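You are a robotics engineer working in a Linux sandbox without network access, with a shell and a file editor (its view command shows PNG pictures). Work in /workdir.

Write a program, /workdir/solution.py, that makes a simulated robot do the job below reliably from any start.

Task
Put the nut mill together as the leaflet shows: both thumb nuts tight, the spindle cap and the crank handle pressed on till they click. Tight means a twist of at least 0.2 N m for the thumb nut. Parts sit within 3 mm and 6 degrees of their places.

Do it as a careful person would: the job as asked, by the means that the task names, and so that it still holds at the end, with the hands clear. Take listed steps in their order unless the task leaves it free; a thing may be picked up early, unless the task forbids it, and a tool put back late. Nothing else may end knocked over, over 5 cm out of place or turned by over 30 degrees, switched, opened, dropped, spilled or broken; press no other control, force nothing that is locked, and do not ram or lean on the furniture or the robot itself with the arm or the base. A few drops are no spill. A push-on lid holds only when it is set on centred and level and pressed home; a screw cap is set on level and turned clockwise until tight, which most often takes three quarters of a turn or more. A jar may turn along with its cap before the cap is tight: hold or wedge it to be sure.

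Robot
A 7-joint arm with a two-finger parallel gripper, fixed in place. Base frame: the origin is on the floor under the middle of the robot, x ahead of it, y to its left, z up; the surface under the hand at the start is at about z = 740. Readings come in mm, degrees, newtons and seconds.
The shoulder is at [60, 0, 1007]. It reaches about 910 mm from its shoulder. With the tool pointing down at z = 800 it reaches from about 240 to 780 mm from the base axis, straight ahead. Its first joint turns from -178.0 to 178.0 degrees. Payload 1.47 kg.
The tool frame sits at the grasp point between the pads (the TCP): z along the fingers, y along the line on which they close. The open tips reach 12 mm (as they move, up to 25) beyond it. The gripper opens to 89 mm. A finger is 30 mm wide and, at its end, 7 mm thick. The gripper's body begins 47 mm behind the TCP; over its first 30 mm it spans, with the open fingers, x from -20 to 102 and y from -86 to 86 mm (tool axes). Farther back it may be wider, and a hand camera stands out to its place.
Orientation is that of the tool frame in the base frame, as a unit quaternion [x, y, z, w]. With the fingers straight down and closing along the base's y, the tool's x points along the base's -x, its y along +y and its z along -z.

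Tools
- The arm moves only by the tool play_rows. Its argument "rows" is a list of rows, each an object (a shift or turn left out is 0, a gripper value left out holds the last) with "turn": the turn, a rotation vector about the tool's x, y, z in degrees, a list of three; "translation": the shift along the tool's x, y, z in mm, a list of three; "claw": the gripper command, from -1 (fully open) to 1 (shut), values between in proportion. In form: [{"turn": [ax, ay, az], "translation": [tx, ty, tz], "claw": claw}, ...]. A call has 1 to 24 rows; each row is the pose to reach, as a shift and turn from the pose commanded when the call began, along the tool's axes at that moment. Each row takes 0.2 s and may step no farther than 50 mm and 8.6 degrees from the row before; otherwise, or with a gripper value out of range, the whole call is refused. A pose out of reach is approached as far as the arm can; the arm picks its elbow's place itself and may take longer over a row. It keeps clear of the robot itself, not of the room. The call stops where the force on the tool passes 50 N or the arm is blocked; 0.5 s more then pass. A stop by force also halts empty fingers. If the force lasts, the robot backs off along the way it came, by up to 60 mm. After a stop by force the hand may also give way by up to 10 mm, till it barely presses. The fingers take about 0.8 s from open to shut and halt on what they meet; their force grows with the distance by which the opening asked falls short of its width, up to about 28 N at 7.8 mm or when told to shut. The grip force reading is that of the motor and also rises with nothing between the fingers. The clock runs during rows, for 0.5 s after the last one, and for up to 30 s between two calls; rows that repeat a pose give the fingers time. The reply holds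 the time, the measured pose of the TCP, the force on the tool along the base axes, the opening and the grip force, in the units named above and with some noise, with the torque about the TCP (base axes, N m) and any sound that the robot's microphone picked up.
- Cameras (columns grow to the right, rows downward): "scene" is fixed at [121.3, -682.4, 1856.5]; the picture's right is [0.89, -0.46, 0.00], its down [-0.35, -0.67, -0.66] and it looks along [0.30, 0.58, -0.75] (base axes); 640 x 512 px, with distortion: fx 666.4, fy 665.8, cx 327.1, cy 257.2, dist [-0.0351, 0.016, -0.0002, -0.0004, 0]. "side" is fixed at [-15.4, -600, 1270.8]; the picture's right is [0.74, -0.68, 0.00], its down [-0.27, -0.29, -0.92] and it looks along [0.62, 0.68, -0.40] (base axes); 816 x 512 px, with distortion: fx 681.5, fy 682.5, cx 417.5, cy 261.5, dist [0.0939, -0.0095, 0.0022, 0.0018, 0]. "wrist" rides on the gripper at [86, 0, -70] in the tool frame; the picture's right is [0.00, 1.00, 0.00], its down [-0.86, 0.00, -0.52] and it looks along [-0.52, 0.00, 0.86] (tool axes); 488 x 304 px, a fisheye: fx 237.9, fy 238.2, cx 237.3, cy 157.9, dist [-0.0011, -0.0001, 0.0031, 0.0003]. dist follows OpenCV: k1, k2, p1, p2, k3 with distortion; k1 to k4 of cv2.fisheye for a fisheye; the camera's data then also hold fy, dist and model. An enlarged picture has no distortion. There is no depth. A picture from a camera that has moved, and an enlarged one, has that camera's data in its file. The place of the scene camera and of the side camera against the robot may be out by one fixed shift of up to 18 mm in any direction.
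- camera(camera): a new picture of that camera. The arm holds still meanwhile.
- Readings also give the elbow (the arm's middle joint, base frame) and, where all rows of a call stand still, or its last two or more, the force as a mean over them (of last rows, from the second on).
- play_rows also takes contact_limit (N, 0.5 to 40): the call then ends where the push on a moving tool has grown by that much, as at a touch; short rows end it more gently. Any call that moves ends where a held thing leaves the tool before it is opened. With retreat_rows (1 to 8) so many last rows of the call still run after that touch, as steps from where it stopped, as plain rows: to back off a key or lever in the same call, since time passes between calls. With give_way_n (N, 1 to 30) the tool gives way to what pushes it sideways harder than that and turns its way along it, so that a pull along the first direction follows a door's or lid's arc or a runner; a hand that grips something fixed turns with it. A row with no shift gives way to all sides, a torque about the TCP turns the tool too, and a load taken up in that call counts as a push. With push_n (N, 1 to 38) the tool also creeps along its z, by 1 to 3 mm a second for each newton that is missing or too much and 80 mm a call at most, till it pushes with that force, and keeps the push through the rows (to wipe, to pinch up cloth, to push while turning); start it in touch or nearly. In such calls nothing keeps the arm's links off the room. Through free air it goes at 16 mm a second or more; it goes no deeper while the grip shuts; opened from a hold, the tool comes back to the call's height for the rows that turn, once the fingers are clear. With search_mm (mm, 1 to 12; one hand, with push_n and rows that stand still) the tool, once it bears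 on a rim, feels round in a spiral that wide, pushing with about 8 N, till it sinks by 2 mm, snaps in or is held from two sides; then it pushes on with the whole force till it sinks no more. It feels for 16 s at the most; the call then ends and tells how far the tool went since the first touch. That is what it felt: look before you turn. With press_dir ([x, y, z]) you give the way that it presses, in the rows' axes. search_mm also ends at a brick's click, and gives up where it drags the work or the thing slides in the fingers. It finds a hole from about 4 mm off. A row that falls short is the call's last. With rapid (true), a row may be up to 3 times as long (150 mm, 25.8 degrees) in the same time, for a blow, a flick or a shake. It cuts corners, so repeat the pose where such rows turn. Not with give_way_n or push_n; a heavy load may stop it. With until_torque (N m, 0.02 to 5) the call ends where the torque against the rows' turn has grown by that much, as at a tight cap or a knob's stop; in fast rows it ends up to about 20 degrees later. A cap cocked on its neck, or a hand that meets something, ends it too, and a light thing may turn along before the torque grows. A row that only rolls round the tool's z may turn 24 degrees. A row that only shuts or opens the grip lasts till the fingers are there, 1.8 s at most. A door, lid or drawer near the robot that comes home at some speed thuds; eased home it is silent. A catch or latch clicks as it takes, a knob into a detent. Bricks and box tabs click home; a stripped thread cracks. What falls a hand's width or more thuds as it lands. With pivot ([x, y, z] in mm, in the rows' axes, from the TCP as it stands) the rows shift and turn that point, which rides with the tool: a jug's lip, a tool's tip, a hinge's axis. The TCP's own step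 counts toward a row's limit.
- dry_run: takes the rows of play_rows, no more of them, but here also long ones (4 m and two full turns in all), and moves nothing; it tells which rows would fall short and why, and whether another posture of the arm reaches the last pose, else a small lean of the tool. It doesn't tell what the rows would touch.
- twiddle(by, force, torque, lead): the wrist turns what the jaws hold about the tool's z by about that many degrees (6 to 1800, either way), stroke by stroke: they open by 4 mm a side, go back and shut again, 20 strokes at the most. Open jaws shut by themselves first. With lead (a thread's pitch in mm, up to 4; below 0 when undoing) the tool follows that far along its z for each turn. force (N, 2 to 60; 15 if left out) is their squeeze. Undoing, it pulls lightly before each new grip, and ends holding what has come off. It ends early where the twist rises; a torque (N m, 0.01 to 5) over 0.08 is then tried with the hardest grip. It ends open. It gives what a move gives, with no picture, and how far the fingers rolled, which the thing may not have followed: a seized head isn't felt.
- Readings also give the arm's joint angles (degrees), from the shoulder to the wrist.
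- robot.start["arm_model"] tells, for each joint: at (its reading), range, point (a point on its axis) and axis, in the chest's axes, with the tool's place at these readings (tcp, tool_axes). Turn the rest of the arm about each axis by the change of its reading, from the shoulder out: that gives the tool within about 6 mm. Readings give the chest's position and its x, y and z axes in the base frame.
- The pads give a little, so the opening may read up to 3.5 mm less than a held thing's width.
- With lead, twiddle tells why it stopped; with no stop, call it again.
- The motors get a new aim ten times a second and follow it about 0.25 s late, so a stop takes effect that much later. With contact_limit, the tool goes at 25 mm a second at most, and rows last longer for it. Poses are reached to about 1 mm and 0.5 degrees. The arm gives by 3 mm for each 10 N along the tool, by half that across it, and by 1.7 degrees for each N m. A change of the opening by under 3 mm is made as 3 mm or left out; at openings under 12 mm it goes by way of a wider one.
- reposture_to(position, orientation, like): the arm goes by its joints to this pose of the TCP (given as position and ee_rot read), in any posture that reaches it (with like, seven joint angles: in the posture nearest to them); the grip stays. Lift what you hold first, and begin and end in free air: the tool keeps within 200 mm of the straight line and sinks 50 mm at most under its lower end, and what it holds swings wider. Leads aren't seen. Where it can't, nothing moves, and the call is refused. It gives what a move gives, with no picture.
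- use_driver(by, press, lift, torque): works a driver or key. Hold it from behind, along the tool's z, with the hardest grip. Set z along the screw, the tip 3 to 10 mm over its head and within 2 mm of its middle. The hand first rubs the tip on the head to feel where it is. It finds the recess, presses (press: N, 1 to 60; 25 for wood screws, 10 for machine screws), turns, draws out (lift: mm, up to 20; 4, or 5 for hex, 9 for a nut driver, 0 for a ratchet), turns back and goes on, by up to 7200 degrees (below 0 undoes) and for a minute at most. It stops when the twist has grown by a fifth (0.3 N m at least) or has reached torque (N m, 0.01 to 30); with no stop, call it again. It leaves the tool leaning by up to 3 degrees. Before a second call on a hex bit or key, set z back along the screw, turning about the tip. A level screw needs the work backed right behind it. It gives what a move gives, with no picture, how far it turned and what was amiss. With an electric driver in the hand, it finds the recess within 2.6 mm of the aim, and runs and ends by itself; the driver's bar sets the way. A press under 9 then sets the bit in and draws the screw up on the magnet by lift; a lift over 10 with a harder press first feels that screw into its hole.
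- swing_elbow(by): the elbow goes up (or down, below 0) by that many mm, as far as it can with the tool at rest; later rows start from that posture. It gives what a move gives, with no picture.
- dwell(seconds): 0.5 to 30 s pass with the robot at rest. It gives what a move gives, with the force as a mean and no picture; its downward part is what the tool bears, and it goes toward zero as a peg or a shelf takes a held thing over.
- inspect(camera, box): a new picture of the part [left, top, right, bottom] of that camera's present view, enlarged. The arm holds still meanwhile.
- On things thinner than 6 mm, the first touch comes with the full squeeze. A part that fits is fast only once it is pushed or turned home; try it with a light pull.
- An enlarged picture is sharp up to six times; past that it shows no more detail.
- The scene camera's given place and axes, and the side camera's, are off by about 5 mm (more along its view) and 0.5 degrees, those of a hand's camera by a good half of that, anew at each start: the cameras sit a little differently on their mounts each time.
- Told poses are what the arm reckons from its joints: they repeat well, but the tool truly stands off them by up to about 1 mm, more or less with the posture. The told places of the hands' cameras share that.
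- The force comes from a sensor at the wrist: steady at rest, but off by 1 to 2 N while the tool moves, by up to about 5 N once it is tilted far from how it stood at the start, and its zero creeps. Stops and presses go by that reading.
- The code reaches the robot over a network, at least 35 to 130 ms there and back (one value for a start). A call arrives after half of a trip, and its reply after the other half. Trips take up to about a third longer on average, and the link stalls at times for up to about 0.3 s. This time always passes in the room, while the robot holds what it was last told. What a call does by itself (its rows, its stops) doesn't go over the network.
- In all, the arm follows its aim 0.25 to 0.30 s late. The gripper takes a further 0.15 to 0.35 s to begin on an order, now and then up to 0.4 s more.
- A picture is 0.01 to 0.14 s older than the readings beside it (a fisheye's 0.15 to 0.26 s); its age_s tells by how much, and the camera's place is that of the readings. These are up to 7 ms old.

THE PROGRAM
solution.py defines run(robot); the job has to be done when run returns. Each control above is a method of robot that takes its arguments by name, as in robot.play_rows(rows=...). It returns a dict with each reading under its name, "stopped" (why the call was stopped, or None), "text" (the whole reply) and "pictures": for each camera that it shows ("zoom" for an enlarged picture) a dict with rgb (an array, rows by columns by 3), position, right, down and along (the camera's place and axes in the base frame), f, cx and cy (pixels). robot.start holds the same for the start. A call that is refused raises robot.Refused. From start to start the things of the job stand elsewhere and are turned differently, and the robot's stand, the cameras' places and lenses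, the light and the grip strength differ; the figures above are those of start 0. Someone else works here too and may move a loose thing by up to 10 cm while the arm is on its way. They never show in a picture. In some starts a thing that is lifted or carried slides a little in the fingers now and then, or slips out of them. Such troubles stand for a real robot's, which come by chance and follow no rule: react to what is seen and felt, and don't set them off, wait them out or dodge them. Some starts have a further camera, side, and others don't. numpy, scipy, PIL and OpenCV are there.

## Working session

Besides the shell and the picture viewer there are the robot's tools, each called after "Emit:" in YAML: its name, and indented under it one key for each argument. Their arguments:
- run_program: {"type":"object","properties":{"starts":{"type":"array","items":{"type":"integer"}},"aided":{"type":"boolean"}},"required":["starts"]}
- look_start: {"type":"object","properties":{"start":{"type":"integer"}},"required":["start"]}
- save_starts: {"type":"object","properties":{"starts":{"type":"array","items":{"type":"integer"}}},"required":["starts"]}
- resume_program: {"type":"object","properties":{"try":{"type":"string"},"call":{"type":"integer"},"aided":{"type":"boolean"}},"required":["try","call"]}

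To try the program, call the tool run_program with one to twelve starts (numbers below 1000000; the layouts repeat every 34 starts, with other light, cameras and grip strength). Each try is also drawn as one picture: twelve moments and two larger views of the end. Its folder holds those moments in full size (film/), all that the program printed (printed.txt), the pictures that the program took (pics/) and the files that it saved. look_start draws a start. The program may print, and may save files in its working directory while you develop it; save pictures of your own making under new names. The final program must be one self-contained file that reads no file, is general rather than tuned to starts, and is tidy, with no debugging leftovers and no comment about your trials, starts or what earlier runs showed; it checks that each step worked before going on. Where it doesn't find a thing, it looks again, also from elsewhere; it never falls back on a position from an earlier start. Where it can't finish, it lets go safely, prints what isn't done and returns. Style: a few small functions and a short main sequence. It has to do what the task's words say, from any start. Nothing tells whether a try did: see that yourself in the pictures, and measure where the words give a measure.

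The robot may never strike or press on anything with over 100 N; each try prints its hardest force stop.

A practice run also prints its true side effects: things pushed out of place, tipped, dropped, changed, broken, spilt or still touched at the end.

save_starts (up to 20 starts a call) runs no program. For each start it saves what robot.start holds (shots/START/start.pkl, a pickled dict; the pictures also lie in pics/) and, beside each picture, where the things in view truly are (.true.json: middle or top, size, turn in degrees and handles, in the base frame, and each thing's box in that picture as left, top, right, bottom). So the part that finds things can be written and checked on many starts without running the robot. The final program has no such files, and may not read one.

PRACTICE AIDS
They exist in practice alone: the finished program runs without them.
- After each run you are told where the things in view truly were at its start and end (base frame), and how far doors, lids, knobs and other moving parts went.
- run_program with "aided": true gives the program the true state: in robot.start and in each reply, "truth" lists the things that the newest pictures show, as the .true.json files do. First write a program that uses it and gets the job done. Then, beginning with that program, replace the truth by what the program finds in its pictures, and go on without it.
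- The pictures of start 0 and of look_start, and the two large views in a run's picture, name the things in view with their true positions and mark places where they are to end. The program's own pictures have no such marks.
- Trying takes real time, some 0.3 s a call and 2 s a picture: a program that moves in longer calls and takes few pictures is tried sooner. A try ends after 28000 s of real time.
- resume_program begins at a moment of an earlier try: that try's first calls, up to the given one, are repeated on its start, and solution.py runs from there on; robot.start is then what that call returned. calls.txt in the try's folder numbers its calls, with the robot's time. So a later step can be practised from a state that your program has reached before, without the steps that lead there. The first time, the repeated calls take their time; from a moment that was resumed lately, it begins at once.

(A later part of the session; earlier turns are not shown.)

```bash
cd /workdir && cat src/a_geom.py src/b_shapes.py
```

```text
"""Puts the nut mill together, guided by edge models of its parts in the wrist camera."""
import collections
import contextlib
import functools
import itertools

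import cv2
import numpy as np
from scipy.spatial import ConvexHull
from scipy.spatial.transform import Rotation

TABLE = 740.0
UP = np.array([0.0, 0.0, 1.0])


# ---------------------------------------------------------------- poses (4 x 4; mm, degrees)

def frame(position=(0, 0, 0), turn=(0, 0, 0)):
    pose = np.eye(4)
    pose[:3, :3] = Rotation.from_rotvec(turn, degrees=True).as_matrix()
    pose[:3, 3] = position
    return pose


def flat(x=0.0, y=0.0, z=0.0, yaw=0.0):
    return frame((x, y, z), (0, 0, yaw))


def above(pose, height):
    return frame(height * UP) @ pose


def inv(pose):
    return np.linalg.inv(pose)


def apply(pose, points):
    return np.asarray(points, float) @ pose[:3, :3].T + pose[:3, 3]


def turn_of(pose):
    return Rotation.from_matrix(pose[:3, :3]).as_rotvec(degrees=True)


def yaw_of(pose):
    return np.degrees(np.arctan2(pose[1, 0], pose[0, 0]))


def tilt_of(pose):
    return np.degrees(np.arccos(np.clip(pose[2, 2], -1, 1)))


def bearing(point):
    return np.degrees(np.arctan2(point[1], point[0]))


def wrap(angle, period=360):
    return (angle + period / 2) % period - period / 2


def norm(vectors):
    return np.linalg.norm(vectors, axis=-1)


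def hand_pose(position, heading, lean=0.0):
    """Fingers down, camera side towards heading and raised by lean."""
    return flat(*position, heading) @ frame(turn=(0, -lean, 0)) @ frame(turn=(180, 0, 0))


# ---------------------------------------------------------------- shapes

class Shape:
    """Convex pieces that hide and obstruct, with the edges and outlines that a camera sees of them."""

    def __init__(self):
        self.hulls, self.cones = [], []
        self.edges = np.zeros((0, 6))
        self.skin = np.zeros((0, 3))
        self.tags = []  # dev

    def line(self, a, b):
        a, b = np.array(a, float), np.array(b, float)
        n = max(2, int(norm(b - a) / 2.5))
        points = a + np.outer((np.arange(n) + 0.5) / n, b - a)
        self.edges = np.r_[self.edges, np.c_[points, np.tile((b - a) / norm(b - a), (n, 1))]]
        self.tags += [('line', tuple(a.tolist()), tuple(b.tolist()))] * n  # dev
        return self

    def circle(self, radius, z, x=0.0, y=0.0):
        angle = np.linspace(0, 2 * np.pi, int(np.clip(4 * radius, 20, 80)), endpoint=False)
        c, s, o = np.cos(angle), np.sin(angle), 0 * angle
        self.edges = np.r_[self.edges, np.c_[x + radius * c, y + radius * s, z + o, -s, c, o]]
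        self.tags += [('circle', radius, z, x, y)] * len(c)  # dev
        return self

    def solid(self, corners):
        self.hulls.append(np.unique(ConvexHull(corners).equations.round(5), axis=0))
        return self

    def lump(self, corners):
        """A convex piece whose edges are not looked for."""
        for a, b in itertools.combinations(np.array(corners, float), 2):
            self.skin = np.r_[self.skin, np.linspace(a, b, int(norm(b - a) / 25) + 2)]
        return self.solid(corners)

    def box(self, xs, ys, zs, drawn=True):
        corners = np.array(list(itertools.product(xs, ys, zs)), float)
        for a, b in itertools.combinations(corners, 2):
            if np.count_nonzero(a != b) == 1:
                self.skin = np.r_[self.skin, np.linspace(a, b, int(norm(b - a) / 5) + 2)]
                if drawn:
                    self.line(a, b)
        return self.solid(corners)

    def lathe(self, profile, x=0.0, y=0.0):
        """A convex body of revolution from (radius, z) pairs."""
        angle = np.linspace(0, 2 * np.pi, 16, endpoint=False)

        def ring(r, z):
            return np.c_[x + r * np.cos(angle), y + r * np.sin(angle), z + 0 * angle]

        for low, high in zip(profile, profile[1:]):
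            if high[1] - low[1] > 3:
                self.cones.append((x, y, *low, *high))
            for r, z in np.linspace(low, high, int((high[1] - low[1]) / 6) + 2):
                self.skin = np.r_[self.skin, ring(r, z)[::1 if r > 7 else 4]]
        return self.solid(np.concatenate([ring(*p) for p in profile]))

    def turned(self, profile, x=0.0, y=0.0):
        for radius, z in profile:
            self.circle(radius, z, x, y)
        return self.lathe(profile, x, y)

    def tube(self, radius, height, bore, chamfer=0.8):
        self.circle(bore + chamfer, 0.5).circle(bore + chamfer, height)
        return self.turned([(radius, 0.5), (radius, height - chamfer), (radius - chamfer, height)])

    def add(self, other, pose):
        """Joins an upright shape on."""
        self.hulls += [planes @ inv(pose) for planes in other.hulls]
        self.edges = np.r_[self.edges, np.c_[apply(pose, other.edges[:, :3]), other.edges[:, 3:] @ pose[:3, :3].T]]
        self.skin = np.r_[self.skin, apply(pose, other.skin)]
        self.tags += other.tags  # dev
        for x, y, r0, z0, r1, z1 in other.cones:
            x, y, rise = apply(pose, (x, y, 0))
            self.cones.append((x, y, r0, z0 + rise, r1, z1 + rise))
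        return self

    @property
    def top(self):
        return self.skin[:, 2].max()

    def outline(self, eye):
        """Edge points with tangents, including the flanks of round pieces as seen from eye."""
        rows = [self.edges]
        self.cone_tags = []  # dev
        for x, y, r0, z0, r1, z1 in self.cones:
            slope = (r1 - r0) / (z1 - z0)
            cosine = (r0 + slope * (eye[2] - z0)) / (np.hypot(eye[0] - x, eye[1] - y) + 1e-9)
            for side in (-1, 1) if abs(cosine) < 0.9 else ():
                angle = np.arctan2(eye[1] - y, eye[0] - x) + side * np.arccos(cosine)
                along = np.array([slope * np.cos(angle), slope * np.sin(angle), 1])
                foot = np.array([x + r0 * np.cos(angle), y + r0 * np.sin(angle), z0])
                n = int(np.clip((z1 - z0) / 1.5, 3, 30))
                points = foot + np.outer((np.arange(n) + 0.5) / n * (z1 - z0), along)
                rows.append(np.c_[points, np.tile(along / norm(along), (n, 1))])
                self.cone_tags += [('cone', x, y, r0, z0, r1, z1)] * n  # dev
        return np.concatenate(rows)

    def hides(self, points, eye, margin):
        """Which points lie behind the shape, grown by margin, as seen from eye."""
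        hidden = np.zeros(len(points), bool)
        for planes in self.hulls:
            start = points @ planes[:, :3].T + planes[:, 3] - margin
            rate = (eye - points) @ planes[:, :3].T + 1e-9
            cross = -start / rate
            enter = np.where(rate < 0, cross, 0).max(1).clip(0)
            hidden |= enter < np.where(rate > 0, cross, 1).min(1).clip(None, 1)
        return hidden

    def distance(self, points):
        return np.min([(points @ h[:, :3].T + h[:, 3]).max(1) for h in self.hulls], 0)


def tip_reach(opening):
    """How far the finger tips stand beyond the TCP."""
    return np.sqrt(55 ** 2 - (opening / 2 - 9.5) ** 2) - 29.5


@functools.lru_cache(None)
def gripper_shape(opening, with_camera=True):
    shape, tip, pad = Shape(), tip_reach(opening), opening / 2
    knuckle = (53 + 0.73 * pad, tip - 66 - 0.3 * pad)
    for side in (-1, 1):
        for half, outline in (
                (16, [(pad, tip), (pad + 7.5, tip), (pad + 7.5, tip - 40), (pad, tip - 40)]),
                (9, [(pad + 7, tip - 8), (pad + 14, tip - 8), (pad + 14, tip - 40), (pad + 7, tip - 40)]),
                (16, [(pad + 2, tip - 39), (pad + 17, tip - 39), (pad + 17, tip - 50), (min(12, pad + 2), -50), (38, -50)]),
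                (9, [(pad + 17, tip - 42), (pad + 34, tip - 60), knuckle, (knuckle[0], knuckle[1] - 12), (45, -98), (38, -50)])):
            shape.lump([(x, side * y, z) for x in (-half, half) for y, z in outline])
    shape.lump([(x * half, y, z) for half, z in ((22, -47), (38, -140), (38, -230)) for x in (-1, 1) for y in (-51, 51)])
    if with_camera:
        shape.box((-57, -30), (-17, 17), (-121, -79), False).box((74, 111), (-15, 15), (-104, -64), False)
        shape.lump([(x, y, z) for x, z in ((35, -130), (35, -112), (85, -85), (85, -100)) for y in (-6, 6)])
    return shape


def leaflet_shape():
    shape, slope = Shape(), np.array([0, 0.5, 0.866])
    for up in (4, 12.5, 100, 188):
        shape.line(up * slope - (201, 0, 0), up * slope + (201, 0, 0))
    for x in (-210.5, -201, -120.8, -40.3, 40.3, 120.8, 201, 210.5):
        shape.line(12 * slope + (x, 0, 0), 188 * slope + (x, 0, 0))
    shape.skin = np.array([up * slope + (x, 0, 0) for x in (-211, 211) for up in range(0, 311, 10)])
    return shape.solid(np.r_[shape.skin, [(-211, 155, 0), (211, 155, 0)]])


STUD, STUD_TOP, WALL_TOP, FLOOR = 50.0, 170.0, 64.0, 10.0


def base_shape():
    shape = Shape().box((-66, 66), (-66, 66), (0, FLOOR)).box((-42, 42), (46.6, 57.3), (FLOOR, WALL_TOP))
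    for side in (-1, 1):
        shape.box((side * 42, side * 58), (-52, 57.3), (FLOOR, WALL_TOP))
        shape.turned([(3.9, WALL_TOP), (3.9, STUD_TOP - 1.4), (2.9, STUD_TOP)], side * STUD)
    return shape


def rim_shape():
    shape, corners = Shape(), [(-36, -42, 48), (36, -42, 48), (36, 42, 48), (-36, 42, 48)]
    for a, b in zip(corners, corners[1:] + corners[:1]):
        shape.line(a, b)
    return shape


def cup_shape():
    return rim_shape().box((-40, 40), (-46, 46), (0, 48)).box((-9, 9), (-68, -46), (16, 32), False)


def deck_shape():
    shape = Shape().box((-58, 58), (-52, 52), (0, 6)).circle(4.8, 6, -STUD).circle(4.8, 6, STUD)
    return shape.circle(23.3, 21).turned([(27, 6), (27, 20.2), (26.2, 21)])


def bridge_shape():
    return Shape().box((-64, 64), (-14, 14), (0, 8)).circle(5.6, 8).circle(4.8, 8, -STUD).circle(4.8, 8, STUD)


PIN, IN_STAND = 64.0, 7.0


def crank_shape():
    shape = Shape().tube(10.5, 15.5, 5.4).box((10, 75.5), (-7, 7), (0, 6.5))
    return shape.turned([(3.9, 6.5), (3.9, 32), (2.9, 33)], PIN)


def spindle_shape():
    shape = Shape().lathe([(4, 0), (4, 6)]).turned([(14.5, 6), (14.5, 10), (8, 34)])
    return shape.turned([(5, 34), (5, 130.5), (3.5, 132)])


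def stand_shape():
    return Shape().turned([(22, 0), (22, 13)])


def tip_shape(radius, face, chamfer):
    return Shape().circle(radius, -chamfer).circle(face, 0).lathe([(radius, -20), (radius, -chamfer), (face, 0)])


SHAPES = {
    "base": base_shape(), "cup": cup_shape(), "deck": deck_shape(), "bridge": bridge_shape(),
    "leaflet": leaflet_shape(), "crank": crank_shape(), "spindle": spindle_shape(), "rim": rim_shape(),
    "stand": stand_shape(), "spindle in stand": spindle_shape().add(stand_shape(), flat(z=-IN_STAND)),
    "knob": Shape().lathe([(3.5, 0), (3.5, 11)]).turned([(3.5, 11), (8, 15), (8, 21.5)]),
    "stud tip": tip_shape(3.9, 2.9, 1.4), "spindle tip": tip_shape(5, 3.5, 1.5), "pin tip": tip_shape(3.9, 2.9, 1.1),
    "burr ring": Shape().tube(22, 28, 16, 1.2),
    "auger": Shape().circle(6.3, 32).turned([(9.4, 1), (9.5, 32)]),
    "hopper": Shape().circle(34.8, 52).circle(23, 0).turned([(26, 0), (26, 17)]).turned([(26, 17), (38, 37.5), (38, 52)]),
    "sleeve": Shape().tube(9.4, 74, 4.5),
    "nut": Shape().tube(13.4, 14, 4.3),
    "collar": Shape().tube(12, 12, 5.4),
    "red ring": Shape().tube(18, 11, 5.4),
    "cap": Shape().circle(11, 8.7).circle(5.2, 0.6).turned([(11, 0.6), (11, 13.5)]).lathe([(11, 13.5), (4, 18)]),
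    "handle": Shape().turned([(12.3, 0.5), (12.3, 26.1)]).circle(13.8, 32.5).circle(11.9, 39.7)
                     .lathe([(12, 27), (13.8, 32.5), (11.9, 39.7)]).lathe([(11.9, 39.7), (4, 43)]),
}
SYMMETRY = {"base": 360, "cup": 360, "crank": 360, "leaflet": 360, "deck": 180, "bridge": 180}


def on_side(height, slope=0.0):
    return frame((0, 0, TABLE + height), (0, 90 - slope, 0))


ON_ITS_BACK = on_side(46) @ flat(yaw=-90)
LYING = {
    "cup": [ON_ITS_BACK, on_side(40), on_side(48, -90)],
    "burr ring": [on_side(22)], "spindle": [on_side(15.25, -4.5)], "auger": [on_side(9.5)], "sleeve": [on_side(9.4)],
    "hopper": [on_side(24.7, 18), on_side(52, -90)], "nut": [on_side(13.4)], "collar": [on_side(12)],
    "red ring": [on_side(18)], "crank": [on_side(10.5) @ flat(yaw=yaw) for yaw in (-87, 87)],
    "cap": [on_side(11)], "handle": [on_side(12.3, 2.7)],
}
```

```bash
cd /workdir && cat src/c_fit.py src/d_hand.py
```

```text
# ---------------------------------------------------------------- measuring in pictures

class Thing:
    def __init__(self, kind, pose, shape=None):
        self.kind, self.pose, self.shape = kind, pose, shape or SHAPES[kind]

    @property
    def place(self):
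        return self.pose[:3, 3]

    @property
    def skin(self):
        return apply(self.pose, self.shape.skin)

    @property
    def middle(self):
        return (self.skin.min(0) + self.skin.max(0)) / 2

    @property
    def lying(self):
        return tilt_of(self.pose) > 45

    @property
    def oriented(self):
        """Whether it matters how the thing is turned on the table."""
        return abs(self.pose[2, 2]) < 0.7 or self.kind in SYMMETRY

    @property
    def upended(self):
        """The pose in which its two ends have changed places."""
        return self.pose @ frame(self.shape.top * UP, (180, 0, 0))

    @property
    def level(self):
        """A level frame at the thing's middle, relative to the thing."""
        return inv(self.pose) @ flat(*self.middle)


def camera_pose(picture):
    pose = np.eye(4)
    axes = np.array([picture["right"], picture["down"], picture["along"]]).T
    pose[:3, :3] = Rotation.from_matrix(axes).as_matrix()
    pose[:3, 3] = picture["position"]
    return pose


def edge_field(image, blur):
    """Edge direction as a doubled angle, of length near 1 on any clear edge."""
    gx, gy = (cv2.Sobel(image, -1, *order, scale=1 / 8) for order in ((1, 0), (0, 1)))
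    xx, yy, xy = (cv2.transform(product, np.ones((1, 3))) for product in (gx * gx, gy * gy, gx * gy))
    field = np.dstack([xx - yy, 2 * xy]) / (xx + yy + 0.035 ** 2)[..., None]
    return cv2.GaussianBlur(field, (0, 0), blur)


def sample(image, pixels):
    grid = pixels.reshape(len(pixels), -1, 2).astype(np.float32)
    values = cv2.remap(image, grid, None, cv2.INTER_LINEAR, borderMode=cv2.BORDER_REPLICATE)
    return values.reshape(*pixels.shape[:-1], -1)


class View:
    """An enlarged wrist picture. mount is the camera's pose on the tool, shared by all views."""

    def __init__(self, picture, tool, mount, opening):
        self.tool, self.mount, self.fingers = tool, mount, gripper_shape(round(opening), False)
        self.focal, self.centre = picture["f"], np.array([picture["cx"], picture["cy"]])
        self.image = cv2.GaussianBlur(np.log(picture["rgb"].astype(np.float32) + 20), (0, 0), 0.75)

    @property
    def camera(self):
        return self.tool @ self.mount

    def pixels(self, points):
        local = cv2.transform(np.reshape(points, (-1, 1, 3)), inv(self.camera)[:3]).reshape(np.shape(points))
        scale = self.focal / local[..., 2].clip(1)
        return np.stack([local[..., 0] * scale + self.centre[0], local[..., 1] * scale + self.centre[1]], -1)

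    def scale(self, point):
        """Pixels per mm at that point."""
        return self.focal / max(apply(inv(self.camera), point)[2], 1)

    def inside(self, pixels):
        u, v = pixels[..., 0], pixels[..., 1]
        return (u > 3) & (v > 3) & (u < self.image.shape[1] - 4) & (v < self.image.shape[0] - 4)

    def sees(self, points, others=()):
        seen = self.inside(self.pixels(points))
        for shape, pose in [(self.fingers, self.tool)] + [(t.shape, t.pose) for t in others]:
            back = inv(pose)
            seen[seen] = ~shape.hides(apply(back, points[seen]), apply(back, self.camera[:3, 3]), 1.0)
        return seen

    def edges(self, thing, others=()):
        """The thing's visible edge points and tangents, in its own frame."""
        eye = apply(inv(thing.pose), self.camera[:3, 3])
        rows = thing.shape.outline(eye)
        tags = np.array(thing.shape.tags + thing.shape.cone_tags + [None], object)[:-1]  # dev
        keep = ~thing.shape.hides(rows[:, :3], eye, -0.25)
        if thing.lying and thing.kind in ("spindle", "hopper", "handle", "cap"):  # from the side, only flanks and ends show
            keep &= (abs(rows[:, 5]) > 0.3) | (rows[:, 2] < 7.5) | (rows[:, 2] > thing.shape.top - 2)
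        keep &= self.sees(apply(thing.pose, rows[:, :3]), [t for t in others if t is not thing])
        self.tags = tags[keep]  # dev
        return rows[keep]

    def normals(self, pose, rows):
        pixels = self.pixels(apply(pose, rows[:, :3]))
        along = self.pixels(apply(pose, rows[:, :3] + 0.1 * rows[:, 3:])) - pixels
        return pixels, along[:, ::-1] * (1, -1) / (norm(along)[:, None] + 1e-9)

    def gaps(self, pixels, normals, reach):
        """Signed distance along each normal to the best picture edge within reach, and its weight."""
        steps = np.arange(-np.ceil(reach) - 1.5, np.ceil(reach) + 2, 0.5)
        line = pixels[:, None] + steps[:, None] * normals[:, None]
        along = (normals[:, ::-1] * (1, -1))[:, None]
        profile = sum(sample(self.image, line + k * along) for k in (-1.5, 0, 1.5)) / 3
        slope = norm(profile[:, 2:] - profile[:, :-2])
        left, mid, right = slope[:, :-2], slope[:, 1:-1], slope[:, 2:]
        offsets = steps[2:-2] + 0.25 * (left - right) / np.minimum(left + right - 2 * mid, -1e-9)
        worth = (mid >= left) * (mid > right) * mid ** 2 / (mid ** 2 + 0.03 ** 2)
        pick = np.arange(len(pixels)), (worth * mid ** 0.3 * np.exp(-(steps[2:-2] / reach) ** 2)).argmax(1)
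        return offsets[pick] * (worth[pick] > 0), worth[pick]


def twist_rows(points, directions):
    """How a shift and turn (degrees) of the points moves them along the directions."""
    return np.c_[directions, np.radians(np.cross(points, directions))]


ON_TABLE = (30, 30, 1e-3, 1e-4, 1e-4, 30)


def refine(things, views, others=(), slack=ON_TABLE, reaches=(2, 1.2, 0.8, 0.5, 0.4), calibrate=False, pivot=np.eye(4)):
    """Fits the things' poses, and if asked the camera mount, to the picture edges.

    slack is how far each shift and turn of the pivot is expected to be off. Returns the share of edge points met."""
    spread = np.r_[(5, 5, 5, 1, 1, 1) if calibrate else [1e-5] * 6, np.tile(slack, len(things))]
    total = np.zeros(len(spread))
    for reach in reaches:
        matrix, vector, met, seen = np.diag(spread ** -2.0), -total * spread ** -2.0, 0, 0
        for view, (k, thing) in itertools.product(views, enumerate(things)):
            rows = view.edges(thing, others)
            if len(rows) < 8:
                continue
            pixels, normals = view.normals(thing.pose, rows)
            width = max(reach * view.scale(thing.place), 1.5)
            gaps, worth = view.gaps(pixels, normals, width)
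            into = inv(view.camera) @ thing.pose
            local = apply(into, rows[:, :3])
            pull = np.c_[normals, -(normals * local[:, :2]).sum(1) / local[:, 2]] * view.focal / local[:, 2:]
            slopes = np.zeros((len(rows), len(spread)))
            slopes[:, :6] = -twist_rows(local, pull)
            slopes[:, 6 * k + 6:6 * k + 12] = twist_rows(apply(inv(pivot), rows[:, :3]), pull @ (into @ pivot)[:3, :3])
            weight = worth / (1 + (2 * gaps / width) ** 2) / width ** 2
            matrix += slopes.T @ (slopes * weight[:, None])
            vector += slopes.T @ (gaps * weight)
            met, seen = met + (worth * (abs(gaps) < width)).sum(), seen + len(rows)
        step = np.linalg.solve(matrix, vector)
        total += step
        views[0].mount[:] = views[0].mount @ frame(step[:3], step[3:6])
        for thing, change in zip(things, step[6:].reshape(-1, 6)):
            thing.pose = thing.pose @ pivot @ frame(change[:3], change[3:]) @ inv(pivot)
    return met / max(seen, 30)


def snap(thing, views, shifts, others=(), blur=1.0, pivot=np.eye(4)):
    """Moves the thing by the best of the shifts of the pivot; returns how well its edges then agree."""
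    score, count, shifts = np.zeros(len(shifts)), 0, pivot @ shifts @ inv(pivot)
    for view in views:
        rows = view.edges(thing, others)
        rows = rows[::len(rows) // 250 + 1]
        if len(rows) < 8:
            continue
        poses = thing.pose @ shifts
        pixels = view.pixels(rows[:, :3] @ poses[:, :3, :3].transpose(0, 2, 1) + poses[:, None, :3, 3])
        (left, top), (right, bottom) = (np.maximum(p, 0).astype(int) for p in (pixels.min((0, 1)) - 12, pixels.max((0, 1)) + 12))
        shrink = np.clip(1.2 / (blur * view.scale(thing.place)), 0.1, 1)
        small = cv2.resize(view.image[top:bottom, left:right], None, fx=shrink, fy=shrink, interpolation=cv2.INTER_AREA)
        found = sample(edge_field(cv2.GaussianBlur(small, (0, 0), 0.75 - shrink / 2), 0.8), (pixels - (left, top) + 0.5) * shrink - 0.5)
        nx, ny = view.normals(thing.pose, rows)[1].T
        score += found[..., 0] @ (nx * nx - ny * ny) + found[..., 1] @ (2 * nx * ny)
        count += len(rows)
    if count:
        thing.pose = thing.pose @ shifts[score.argmax()]
    return score.max() / max(count, 30 * len(views), 30)


def lifts(heights):
    return np.array([flat(z=z) for z in heights])


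def shift_grid(reach, step, yaws=(0,)):
    line = np.arange(-reach, reach + step / 2, step)
    shifts = np.repeat([flat(yaw=yaw) for yaw in yaws], len(line) ** 2, 0)
    shifts[:, :2, 3] = np.tile(list(itertools.product(line, line)), (len(yaws), 1))
    return shifts


# ---------------------------------------------------------------- the arm

SHOTS = []  # dev
class Mishap(Exception):
    """Something did not go as planned."""


def require(fact, otherwise):
    if not fact:
        raise Mishap(otherwise)


class Hand:
    """Moves the tool to poses in the base frame and takes pictures with the wrist camera."""

    def __init__(self, robot):
        self.robot, self.load, self.held, self.clicked = robot, None, None, False
        self.read(robot.start)
        self.aim = self.pose
        self.lens = robot.start["pictures"]["wrist"]
        self.mount = inv(self.pose) @ camera_pose(self.lens)

    def read(self, reply):
        self.reply = reply
        self.pose = frame(reply["position"], Rotation.from_quat(reply["ee_rot"]).as_rotvec(degrees=True))
        self.opening, self.joints = reply["gripper_width"], reply["joint angles"]
        self.force = np.array(reply.get("mean force", reply["contact_force"]))
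        self.clicked |= "snap" in reply["text"]
        if self.load:
            self.load.pose = self.pose @ self.held
        if extra(self): log("      >", [x[:150] for x in extra(self)], self.force, self.opening)  # dev
        return reply["stopped"]

    def do(self, control, **arguments):
        try:
            return self.read(getattr(self.robot, control)(**arguments))
        except self.robot.Refused as refusal:
            raise Mishap(f"the robot refuses: {refusal}") from None

    def follow(self, poses, opening=None, **options):
        """Plays the poses as rows; returns why the arm stopped, if it did."""
        for first in range(0, len(poses), 24):
            steps = inv(self.aim) @ np.array(poses[first:first + 24])
            rows = [{"translation": s[:3, 3].tolist(), "turn": turn_of(s).tolist()} for s in steps]
            if opening is not None:
                rows[0]["claw"] = float(np.clip(1 - opening / 44.5, -1, 1))
            stopped = self.do("play_rows", rows=rows, **options)
            self.aim = self.pose if stopped else self.aim @ steps[-1]
            if self.load and (self.opening < self.least or "left the tool" in str(stopped)):
                self.load = None
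                raise Mishap("the part has slipped out of the fingers")
            if stopped:
                return stopped
        return None

    def travel(self, poses, opening=None):
        """A move through free air that ends at rest."""
        stopped = self.follow(poses + poses[-1:] * 2, opening)
        require(not stopped, stopped)
        if norm(self.pose[:3, 3] - self.aim[:3, 3]) > 8:
            self.aim = self.pose
            raise Mishap("the arm does not get there")

    def line(self, goal, step=30, opening=None):
        self.travel(straight(self.aim, goal, step), opening)

    def rise(self, height):
        """Goes up until the TCP is that high over the table, gently at first."""
        total = TABLE + height - self.aim[2, 3]
        if total > 1:
            heights = [h for h in (6, 14, 24, 38) if h < total] + list(np.arange(total, 38, -30)[::-1])
            self.travel([raised(self.aim, h) for h in heights or [total]])

    def swing(self, goal, opening=None):
        """Goes round the arm's column, and keeps the wrist off the end of its travel."""
        start, end = polar(self.aim), polar(goal)
        start[3] += 360 * round((-self.joints[6] - start[3]) / 360)
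        change = abs(end - start)
        n = int(max(np.hypot(norm(change[1:3]), np.radians(change[0]) * max(start[1], end[1])) / 40,
                    norm([abs((end - start)[[0, 3]].sum()), change[4]]) / 7.5)) + 1
        way = [raised(hand_pose(apply(flat(yaw=azimuth), (radius, 0, z)), azimuth + roll, lean), 0)
               for azimuth, radius, z, roll, lean in np.linspace(start, end, n + 1)[1:-1]]
        self.travel([pose for leg in zip([self.aim] + way, way + [goal]) for pose in straight(*leg, 45)], opening)

    def feel(self, goal, step, limit):
        """Goes straight towards the goal; tells whether something stopped the tool."""
        stopped = self.follow(straight(self.aim, goal, step), contact_limit=limit)
        self.follow([self.aim] * 2)
        log("      feel", bool(stopped), "left", (self.pose - goal)[:3, 3], "f", self.force, self.opening)  # dev
        return bool(stopped)

    def meets(self, goal, step, limit):
        """Like feel, but a touch counts only if it is felt again on going on slowly."""
        return self.feel(goal, step, limit) and self.feel(goal, 1, limit)

    def grasp(self, thing, grip):
        """Shuts the fingers, which centres the thing between them."""
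        self.follow([self.aim], 0)
        log("   grasped", self.opening, self.force)  # dev
        require(abs(self.opening - grip.width) < 3, f"the {thing.kind} is not in the fingers")
        held = inv(self.pose) @ thing.pose
        self.load, self.held, self.least = thing, frame((0, -(held @ grip.tool)[1, 3], 0)) @ held, grip.width / 2
        self.clicked, self.taken_from, self.grip = False, thing.pose, grip
        self.pads = flat(*apply(grip.tool, (0, 0, tip_reach(grip.width) - 6)), bearing(grip.tool[:3, 1]) + 90)

    def release(self):
        self.load = None
        self.follow([self.aim], open_for(self.opening))

    def wipe(self, shift, force):
        """Presses straight down with that force, keeps pressing while the tool goes that far, and lifts off."""
        for way, rows in ((0 * shift, 8), (shift, 20)):
            poses = [frame(way * (k + 1) / rows) @ self.aim for k in range(rows)]
            self.follow(poses + poses[-1:] * 2, push_n=force, press_dir=(-self.aim[2, :3]).tolist())
            log("      wipe", self.pose[:3, 3], self.force)  # dev
        self.follow([above(self.aim, 40)] * 4)
        self.aim = self.pose

    def twiddle(self, **how):
        """Turns the load, which stays where it is; returns why the turning stopped, if it did."""
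        self.load = None
        stopped = self.do("twiddle", **how)
        self.aim = self.pose
        return stopped

    def bring(self, pose):
        """The tool pose that puts the load at that pose."""
        return pose @ inv(self.held)

    def untwist(self, goal):
        """Takes the goal pose in the arm's plain posture, elbow up."""
        azimuth, _, _, roll, _ = polar(goal)
        self.do("reposture_to", position=goal[:3, 3].tolist(), like=[azimuth, -5, 0, 105, 0, 70, -roll],
                orientation=Rotation.from_matrix(goal[:3, :3]).as_quat().tolist())
        self.aim = goal

    def twisted(self):
        """Whether the elbow has drifted out of the plane between shoulder and tool."""
        return abs(apply(flat(yaw=-bearing(self.pose[:3, 3])), self.reply["elbow"])[1]) > 45 or abs(self.joints[2]) > 60

    def picture(self, box):
        picture = self.robot.inspect(camera="wrist", box=[int(v) for v in box])["pictures"]["zoom"]
        SHOTS.append((self.pose, self.opening))  # dev
        return View(picture, self.pose, self.mount, self.opening)

    def look(self, thing, margin):
        """An enlarged picture of the thing and margin mm around it."""
        local = apply(inv(self.pose @ self.mount), thing.skin)
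        off_axis = norm(local[:, :2]) + 1e-9
        pixels = local[:, :2] * (np.arctan2(off_axis, local[:, 2]) / off_axis * self.lens["f"])[:, None]
        pixels += self.lens["cx"], self.lens["cy"]
        pad = max(margin * self.lens["f"] / norm(local).min(), 12)
        size = np.array(self.lens["rgb"].shape[1::-1])
        return self.picture([*np.clip(pixels.min(0) - pad, 0, size - 40), *np.clip(pixels.max(0) + pad, 40, size)])


def straight(start, goal, step=30):
    shift, turn = goal[:3, 3] - start[:3, 3], turn_of(inv(start) @ goal)
    n = int(max(norm(shift) / step, norm(turn) / 8)) + 1
    return [frame(shift * k / n) @ start @ frame(turn=turn * k / n) for k in range(1, n + 1)]


def polar(pose):
    """Azimuth, radius, height, roll against the arm's plane and lean of a tool pose."""
    azimuth, heading = bearing(pose[:3, 3]), bearing(pose[:3, 1]) + 90
    return np.array([azimuth, norm(pose[:2, 3]), pose[2, 3], wrap(heading - azimuth), np.degrees(np.arcsin(pose[2, 0]))])
```

```bash
cd /workdir && cat src/e_find.py
```

```text
# ---------------------------------------------------------------- finding the parts

CELL = 2.0
CELLS = np.stack(np.meshgrid(np.arange(180, 980, CELL), np.arange(-700, 700, CELL)), -1)
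# Brightness, redness and blueness against the table, as logarithms; the most telling shapes come first.
COLOURS = {
    "base": (-0.5, -0.22, -0.1), "cup": (-0.41, 0.19, -0.24), "deck": (-0.32, -0.22, -0.1),
    "hopper": (-1.0, 0.44, -0.28), "bridge": (-0.4, -0.23, -0.12), "red ring": (-0.7, 0.8, -0.04),
    "nut": (-0.25, 0.23, -0.8), "collar": (-0.3, -0.35, 0.37), "burr ring": (-0.22, 0, 0),
    "spindle": (-0.24, 0.02, 0), "sleeve": (-0.83, 0, 0), "auger": (0.13, 0.02, -0.03), "crank": (-0.57, 0, 0.04),
    "handle": (-0.48, 0.22, -0.15), "cap": (-0.72, 0, 0),
}


def plane(height, cells=CELLS):
    return np.dstack([cells, np.full(cells.shape[:2], TABLE + height)])


def at_cells(chart, points):
    return sample(chart, (np.atleast_2d(points)[:, :2] - CELLS[0, 0]) / CELL)[:, 0]


def peaks(chart, count, apart):
    """The cells with the highest values."""
    for _ in range(count):
        peak = np.unravel_index(chart.argmax(), chart.shape)
        yield peak
        chart = np.where(norm(CELLS - CELLS[peak]) < apart, -np.inf, chart)


def level_edges(views, height):
    """Picture edges gathered on a level plane. Only edges that really lie in the plane add up on it."""
    points, total, count = plane(height), np.zeros(CELLS.shape, np.float32), np.zeros(CELLS.shape[:2], np.float32)
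    for view in views:
        rows, columns = np.nonzero(view.inside(view.pixels(points[::8, ::8])))
        if len(rows):
            part = tuple(slice(max(8 * k.min() - 8, 0), 8 * k.max() + 8) for k in (rows, columns))
            pixels = view.pixels(cv2.resize(points[part], None, fx=2, fy=2))
            field = edge_field(sample(view.image, pixels), 0.9) * view.inside(pixels)[..., None]
            total[part] += cv2.resize(field, None, fx=0.5, fy=0.5, interpolation=cv2.INTER_AREA)
            count[part] += view.inside(pixels[::2, ::2])
    field = np.pad(total / np.maximum(count, 1)[..., None], ((128, 128), (128, 128), (0, 0)))
    return field.transpose(2, 0, 1).copy()


def unexplained(views, known):
    """For each cell, how strongly all pictures of it show edges that belong to no known thing."""
    cells = CELLS[::2, ::2]
    least = np.full(cells.shape[:2], np.inf, np.float32)
    for view in views:
        seen = cv2.erode(view.sees(plane(2, cells), known).astype(np.uint8), np.ones((5, 5))) > 0
        strength = cv2.GaussianBlur(norm(edge_field(view.image, 1.2)), (0, 0), 4)
        least[seen] = np.minimum(least, sample(strength, view.pixels(plane(10, cells)))[..., 0])[seen]
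    return cv2.resize(np.where(np.isfinite(least), least, 0), None, fx=2, fy=2)


class Survey:
    """Pictures of the table from above, and the parts that they may show."""

    def __init__(self, views):
        self.views = views
        self.edges = functools.lru_cache(14)(functools.partial(level_edges, views))

    def match(self, rows):
        height, width = CELLS.shape[:2]
        score = np.zeros((height, width), np.float32)
        for x, y, z, tx, ty, _ in rows:
            i, j = round(y / CELL) + 128, round(x / CELL) + 128
            field = self.edges(2 * round(z / 2))[:, i:i + height, j:j + width]
            score += cv2.addWeighted(field[0], ty * ty - tx * tx, field[1], -2 * tx * ty, 0)
        return score / len(rows)

    def standing(self, kind, shape=None, yaws=None, barred=False, rest=flat(z=TABLE)):
        """Yields the shape in the rest pose, moved and turned to where its level edges are met best."""
        shape = shape or SHAPES["spindle in stand" if kind == "spindle" else kind]
        rest = above(rest, -shape.skin[:, 2].min() * (kind == "spindle"))
        eye = 1e4 * rest[2, :3]
        rows = shape.outline(eye)
        rows = rows[~shape.hides(rows[:, :3], eye, -0.25)]
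        rows = np.c_[apply(rest, rows[:, :3]) - TABLE * UP, rows[:, 3:] @ rest[:3, :3].T]
        rows = rows[(abs(rows[:, 5]) < 0.3) & ((rows[:, 2] > 3) | (kind == "cap"))]
        rows = rows[::len(rows) // 90 + 1]
        best, turn = np.full(CELLS.shape[:2], -1.0), np.zeros(CELLS.shape[:2])
        for yaw in np.arange(0, SYMMETRY.get(kind, 1), 4) if yaws is None else yaws:
            score = self.match(apply(flat(yaw=yaw), rows.reshape(-1, 2, 3)).reshape(-1, 6))
            turn[score > best], best = yaw, np.maximum(best, score)
        for peak in peaks(np.where(barred, -1, best), 4 if kind in SYMMETRY else 16, 14):
            yield Thing(kind, flat(*CELLS[peak], 0, turn[peak]) @ rest, shape)

    def lying(self, kind, known, barred):
        """Yields the poses on its side or its head in which the part best fits what is new on the table."""
        if kind == "cup":
            yield from (cup for rest in LYING[kind] for cup in self.standing(kind, None, range(0, 180, 4), barred, rest))
            return
        size = norm(SHAPES[kind].skin).max()
        shifts = shift_grid(10 + 2 * round(size / 7), 2, (-7, 0, 7))
        novelty = cv2.GaussianBlur(np.where(barred, 0, unexplained(self.views, known)), (0, 0), 4)
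        for peak, rest in itertools.product(peaks(novelty, 7, 20 + size / 5), LYING[kind]):
            things = [Thing(kind, flat(yaw=yaw) @ rest) for yaw in range(0, 360 if tilt_of(rest) < 135 else 1, 20)]
            things = [Thing(kind, flat(*CELLS[peak] - thing.middle[:2]) @ thing.pose) for thing in things]
            views, near = self.showing(things[0])[:3], [t for t in known if norm(t.place[:2] - CELLS[peak]) < 200]
            yield from sorted(things, key=lambda thing: -snap(thing, views, shifts, near, 1.5, thing.level))[:4]

    def showing(self, thing):
        return [view for view in self.views if view.inside(view.pixels(np.r_[thing.middle[:2], TABLE + 15]))]

    def lacks(self, thing, others):
        """Whether the thing's place is in plain view and the thing is not there."""
        others = [t for t in others if t is not thing]
        views = [view for view in self.showing(thing) if len(view.edges(thing, others)) > 0.6 * len(view.edges(thing)) > 20]
        score = snap(Thing(thing.kind, thing.pose, thing.shape), views, shift_grid(2, 1), others, pivot=thing.level)
        if views: log("   there?", thing.kind, len(views), float(score))  # dev
        return len(views) > 1 and score < 0.3

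    def choose(self, candidates, known, blur=1.0):
        """The candidate that the pictures bear out best and that is near the known things but clear of them, or None."""
        best, most = None, -np.inf
        scores = []  # dev
        for thing in candidates:
            views = self.showing(thing)
            if views and not any(overlaps(thing, other) for other in known):
                yaws = [0] if not thing.oriented else range(-6, 7, 2) if thing.lying else range(-2, 3)
                score = snap(thing, views, shift_grid(4 * blur, blur, np.multiply(yaws, blur)), known, blur, thing.level)
                score -= colour_gap(thing, views)
                scores.append((score, colour_gap(thing, views), thing))  # dev
                worth = score - max(0, min((norm(thing.middle - other.middle) for other in known), default=0) - 150) / 1500
                if score > 0.24 + 0.12 * blur and worth > most:
                    best, most = thing, worth
        log("find", best and best.kind, *["| %.2f %.2f %s %s" % (s, g, t.middle[:2].round(), round(bearing(t.pose[:3, 2])) if t.lying else "up") for s, g, t in sorted(scores, key=lambda x: -x[0])[:4]])  # dev
        if best and best.kind == "cup":
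            turn_to_knob(best, self.showing(best))
        if best and best.kind == "cap" and abs(best.pose[2, 2]) > 0.7:
            turn_to_bore(best, self.showing(best))
        return best

    def leaflet(self):
        """Its ruled lines give its plane; sliding it along them gives its ends."""
        leaflet = next(self.standing("leaflet", yaws=np.arange(-160, -40, 1.5), barred=norm(CELLS) < 550))
        snap(leaflet, self.views, shift_grid(4, 1, (-1, -0.5, 0, 0.5, 1)))
        for _ in range(2):
            score = snap(leaflet, self.views, np.array([flat(x) for x in range(-250, 251)]))
        log("leaflet", float(score), leaflet.place, yaw_of(leaflet.pose))  # dev
        return [leaflet] if score > 0.3 else []


def colour_gap(thing, views):
    """By how much the colour of the thing's lower part is wrong for its kind."""
    skin = thing.skin[thing.skin[:, 2] < TABLE + 65]
    middle, tints = (skin.min(0) + skin.max(0)) / 2, []
    around = middle + (skin - middle) * (1 + 24 / norm(skin - middle)[:, None])
    around[:, 2] = TABLE
    for view in views:
        own, table = (np.median(sample(view.image, view.pixels(p)), 0) for p in (middle + 0.8 * (skin - middle), around))
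        red, green, blue = own - table
        tints.append((green, red - green, blue - green))
    known = np.array(COLOURS[thing.kind])
    gap = np.median(tints, 0) - known
    shade = max(0, abs(gap[0]) - (0.6 if thing.lying else 0.25))
    return shade / 2 + max(0, norm(gap[1:]) - 0.06 - 0.25 * norm(known[1:]))


def overlaps(thing, other):
    def core_in(a, b):
        core = 0.6 * a.shape.skin + 0.4 * a.shape.skin.mean(0)
        return b.shape.distance(apply(inv(b.pose) @ a.pose, core)).min() < 0

    return norm(thing.place - other.place) < 300 and (core_in(thing, other) or core_in(other, thing))


def turn_to_knob(cup, views):
    """A cup turned end for end differs only in where its knob and its inner rim are."""
    def evidence(mark, chance):
        seeing = [view for view in views if len(view.edges(mark, body)) > 12]
        return snap(mark, seeing, shift_grid(1, 1), body) - chance if seeing else 0

    body = [Thing("cup", cup.pose, Shape().box((-39, 39), (-45, 45), (1.5, 46.5)))]
    poses = [cup.pose @ frame(24 * UP, turn) @ flat(z=-24) for turn in np.r_[[0 * UP], 180 * np.eye(3)]]
    log("knob", *[np.array([tilt_of(p), evidence(Thing("rim", p), 0.0), evidence(Thing("knob", p @ frame((0, -46, 24), (90, 0, 0))), 0.0)]) for p in poses])  # dev
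    cup.pose = max((pose for pose in poses if pose[2, 1] < 0.7), key=lambda pose: (
        evidence(Thing("rim", pose), 0.3) + evidence(Thing("knob", pose @ frame((0, -46, 24), (90, 0, 0))), 0.1)))


def turn_to_bore(cap, views):
    """A cap on its head has the outline of an upright one, but a dark middle."""
    ring = np.array([apply(flat(yaw=yaw), (1, 0, 0)) for yaw in range(0, 360, 30)])
    inner, outer = (np.median([sample(v.image, v.pixels(cap.middle + 8 * UP + r * ring)) for v in views]) for r in (2.5, 8))
    if (outer - inner > 0.5) != cap.lying:
        cap.pose = cap.upended


def calibrate(base, around, survey):
    """Fits the camera mount and the base. In views from all around, the mount's error averages out."""
    sightings = [Thing("base", base.pose) for _ in around]
    for sighting, view in zip(sightings, around):
        snap(sighting, [view], shift_grid(24, 1.5, (-3, 0, 3)), blur=2)
    base.pose = flat(*np.mean([s.place for s in sightings], 0), yaw_of(base.pose))
    around[0].mount[:3, 3] += np.mean([(base.place - s.place) @ v.tool[:3, :3] for s, v in zip(sightings, around)], 0)
    ways = [Thing("base", base.pose @ flat(yaw=yaw)) for yaw in (0, 180)]
    log("base ways", np.array([snap(Thing("base", way.pose), around, shift_grid(4, 1, np.arange(-4, 4.1))) for way in ways]))  # dev
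    base.pose = max(ways, key=lambda way: snap(way, around, shift_grid(4, 1, np.arange(-4, 4.1)))).pose
    return refine([base], around + survey.showing(base), reaches=(3, 3, 2, 2, 1.2, 1.2, 0.8, 0.5, 0.5), calibrate=True)
```

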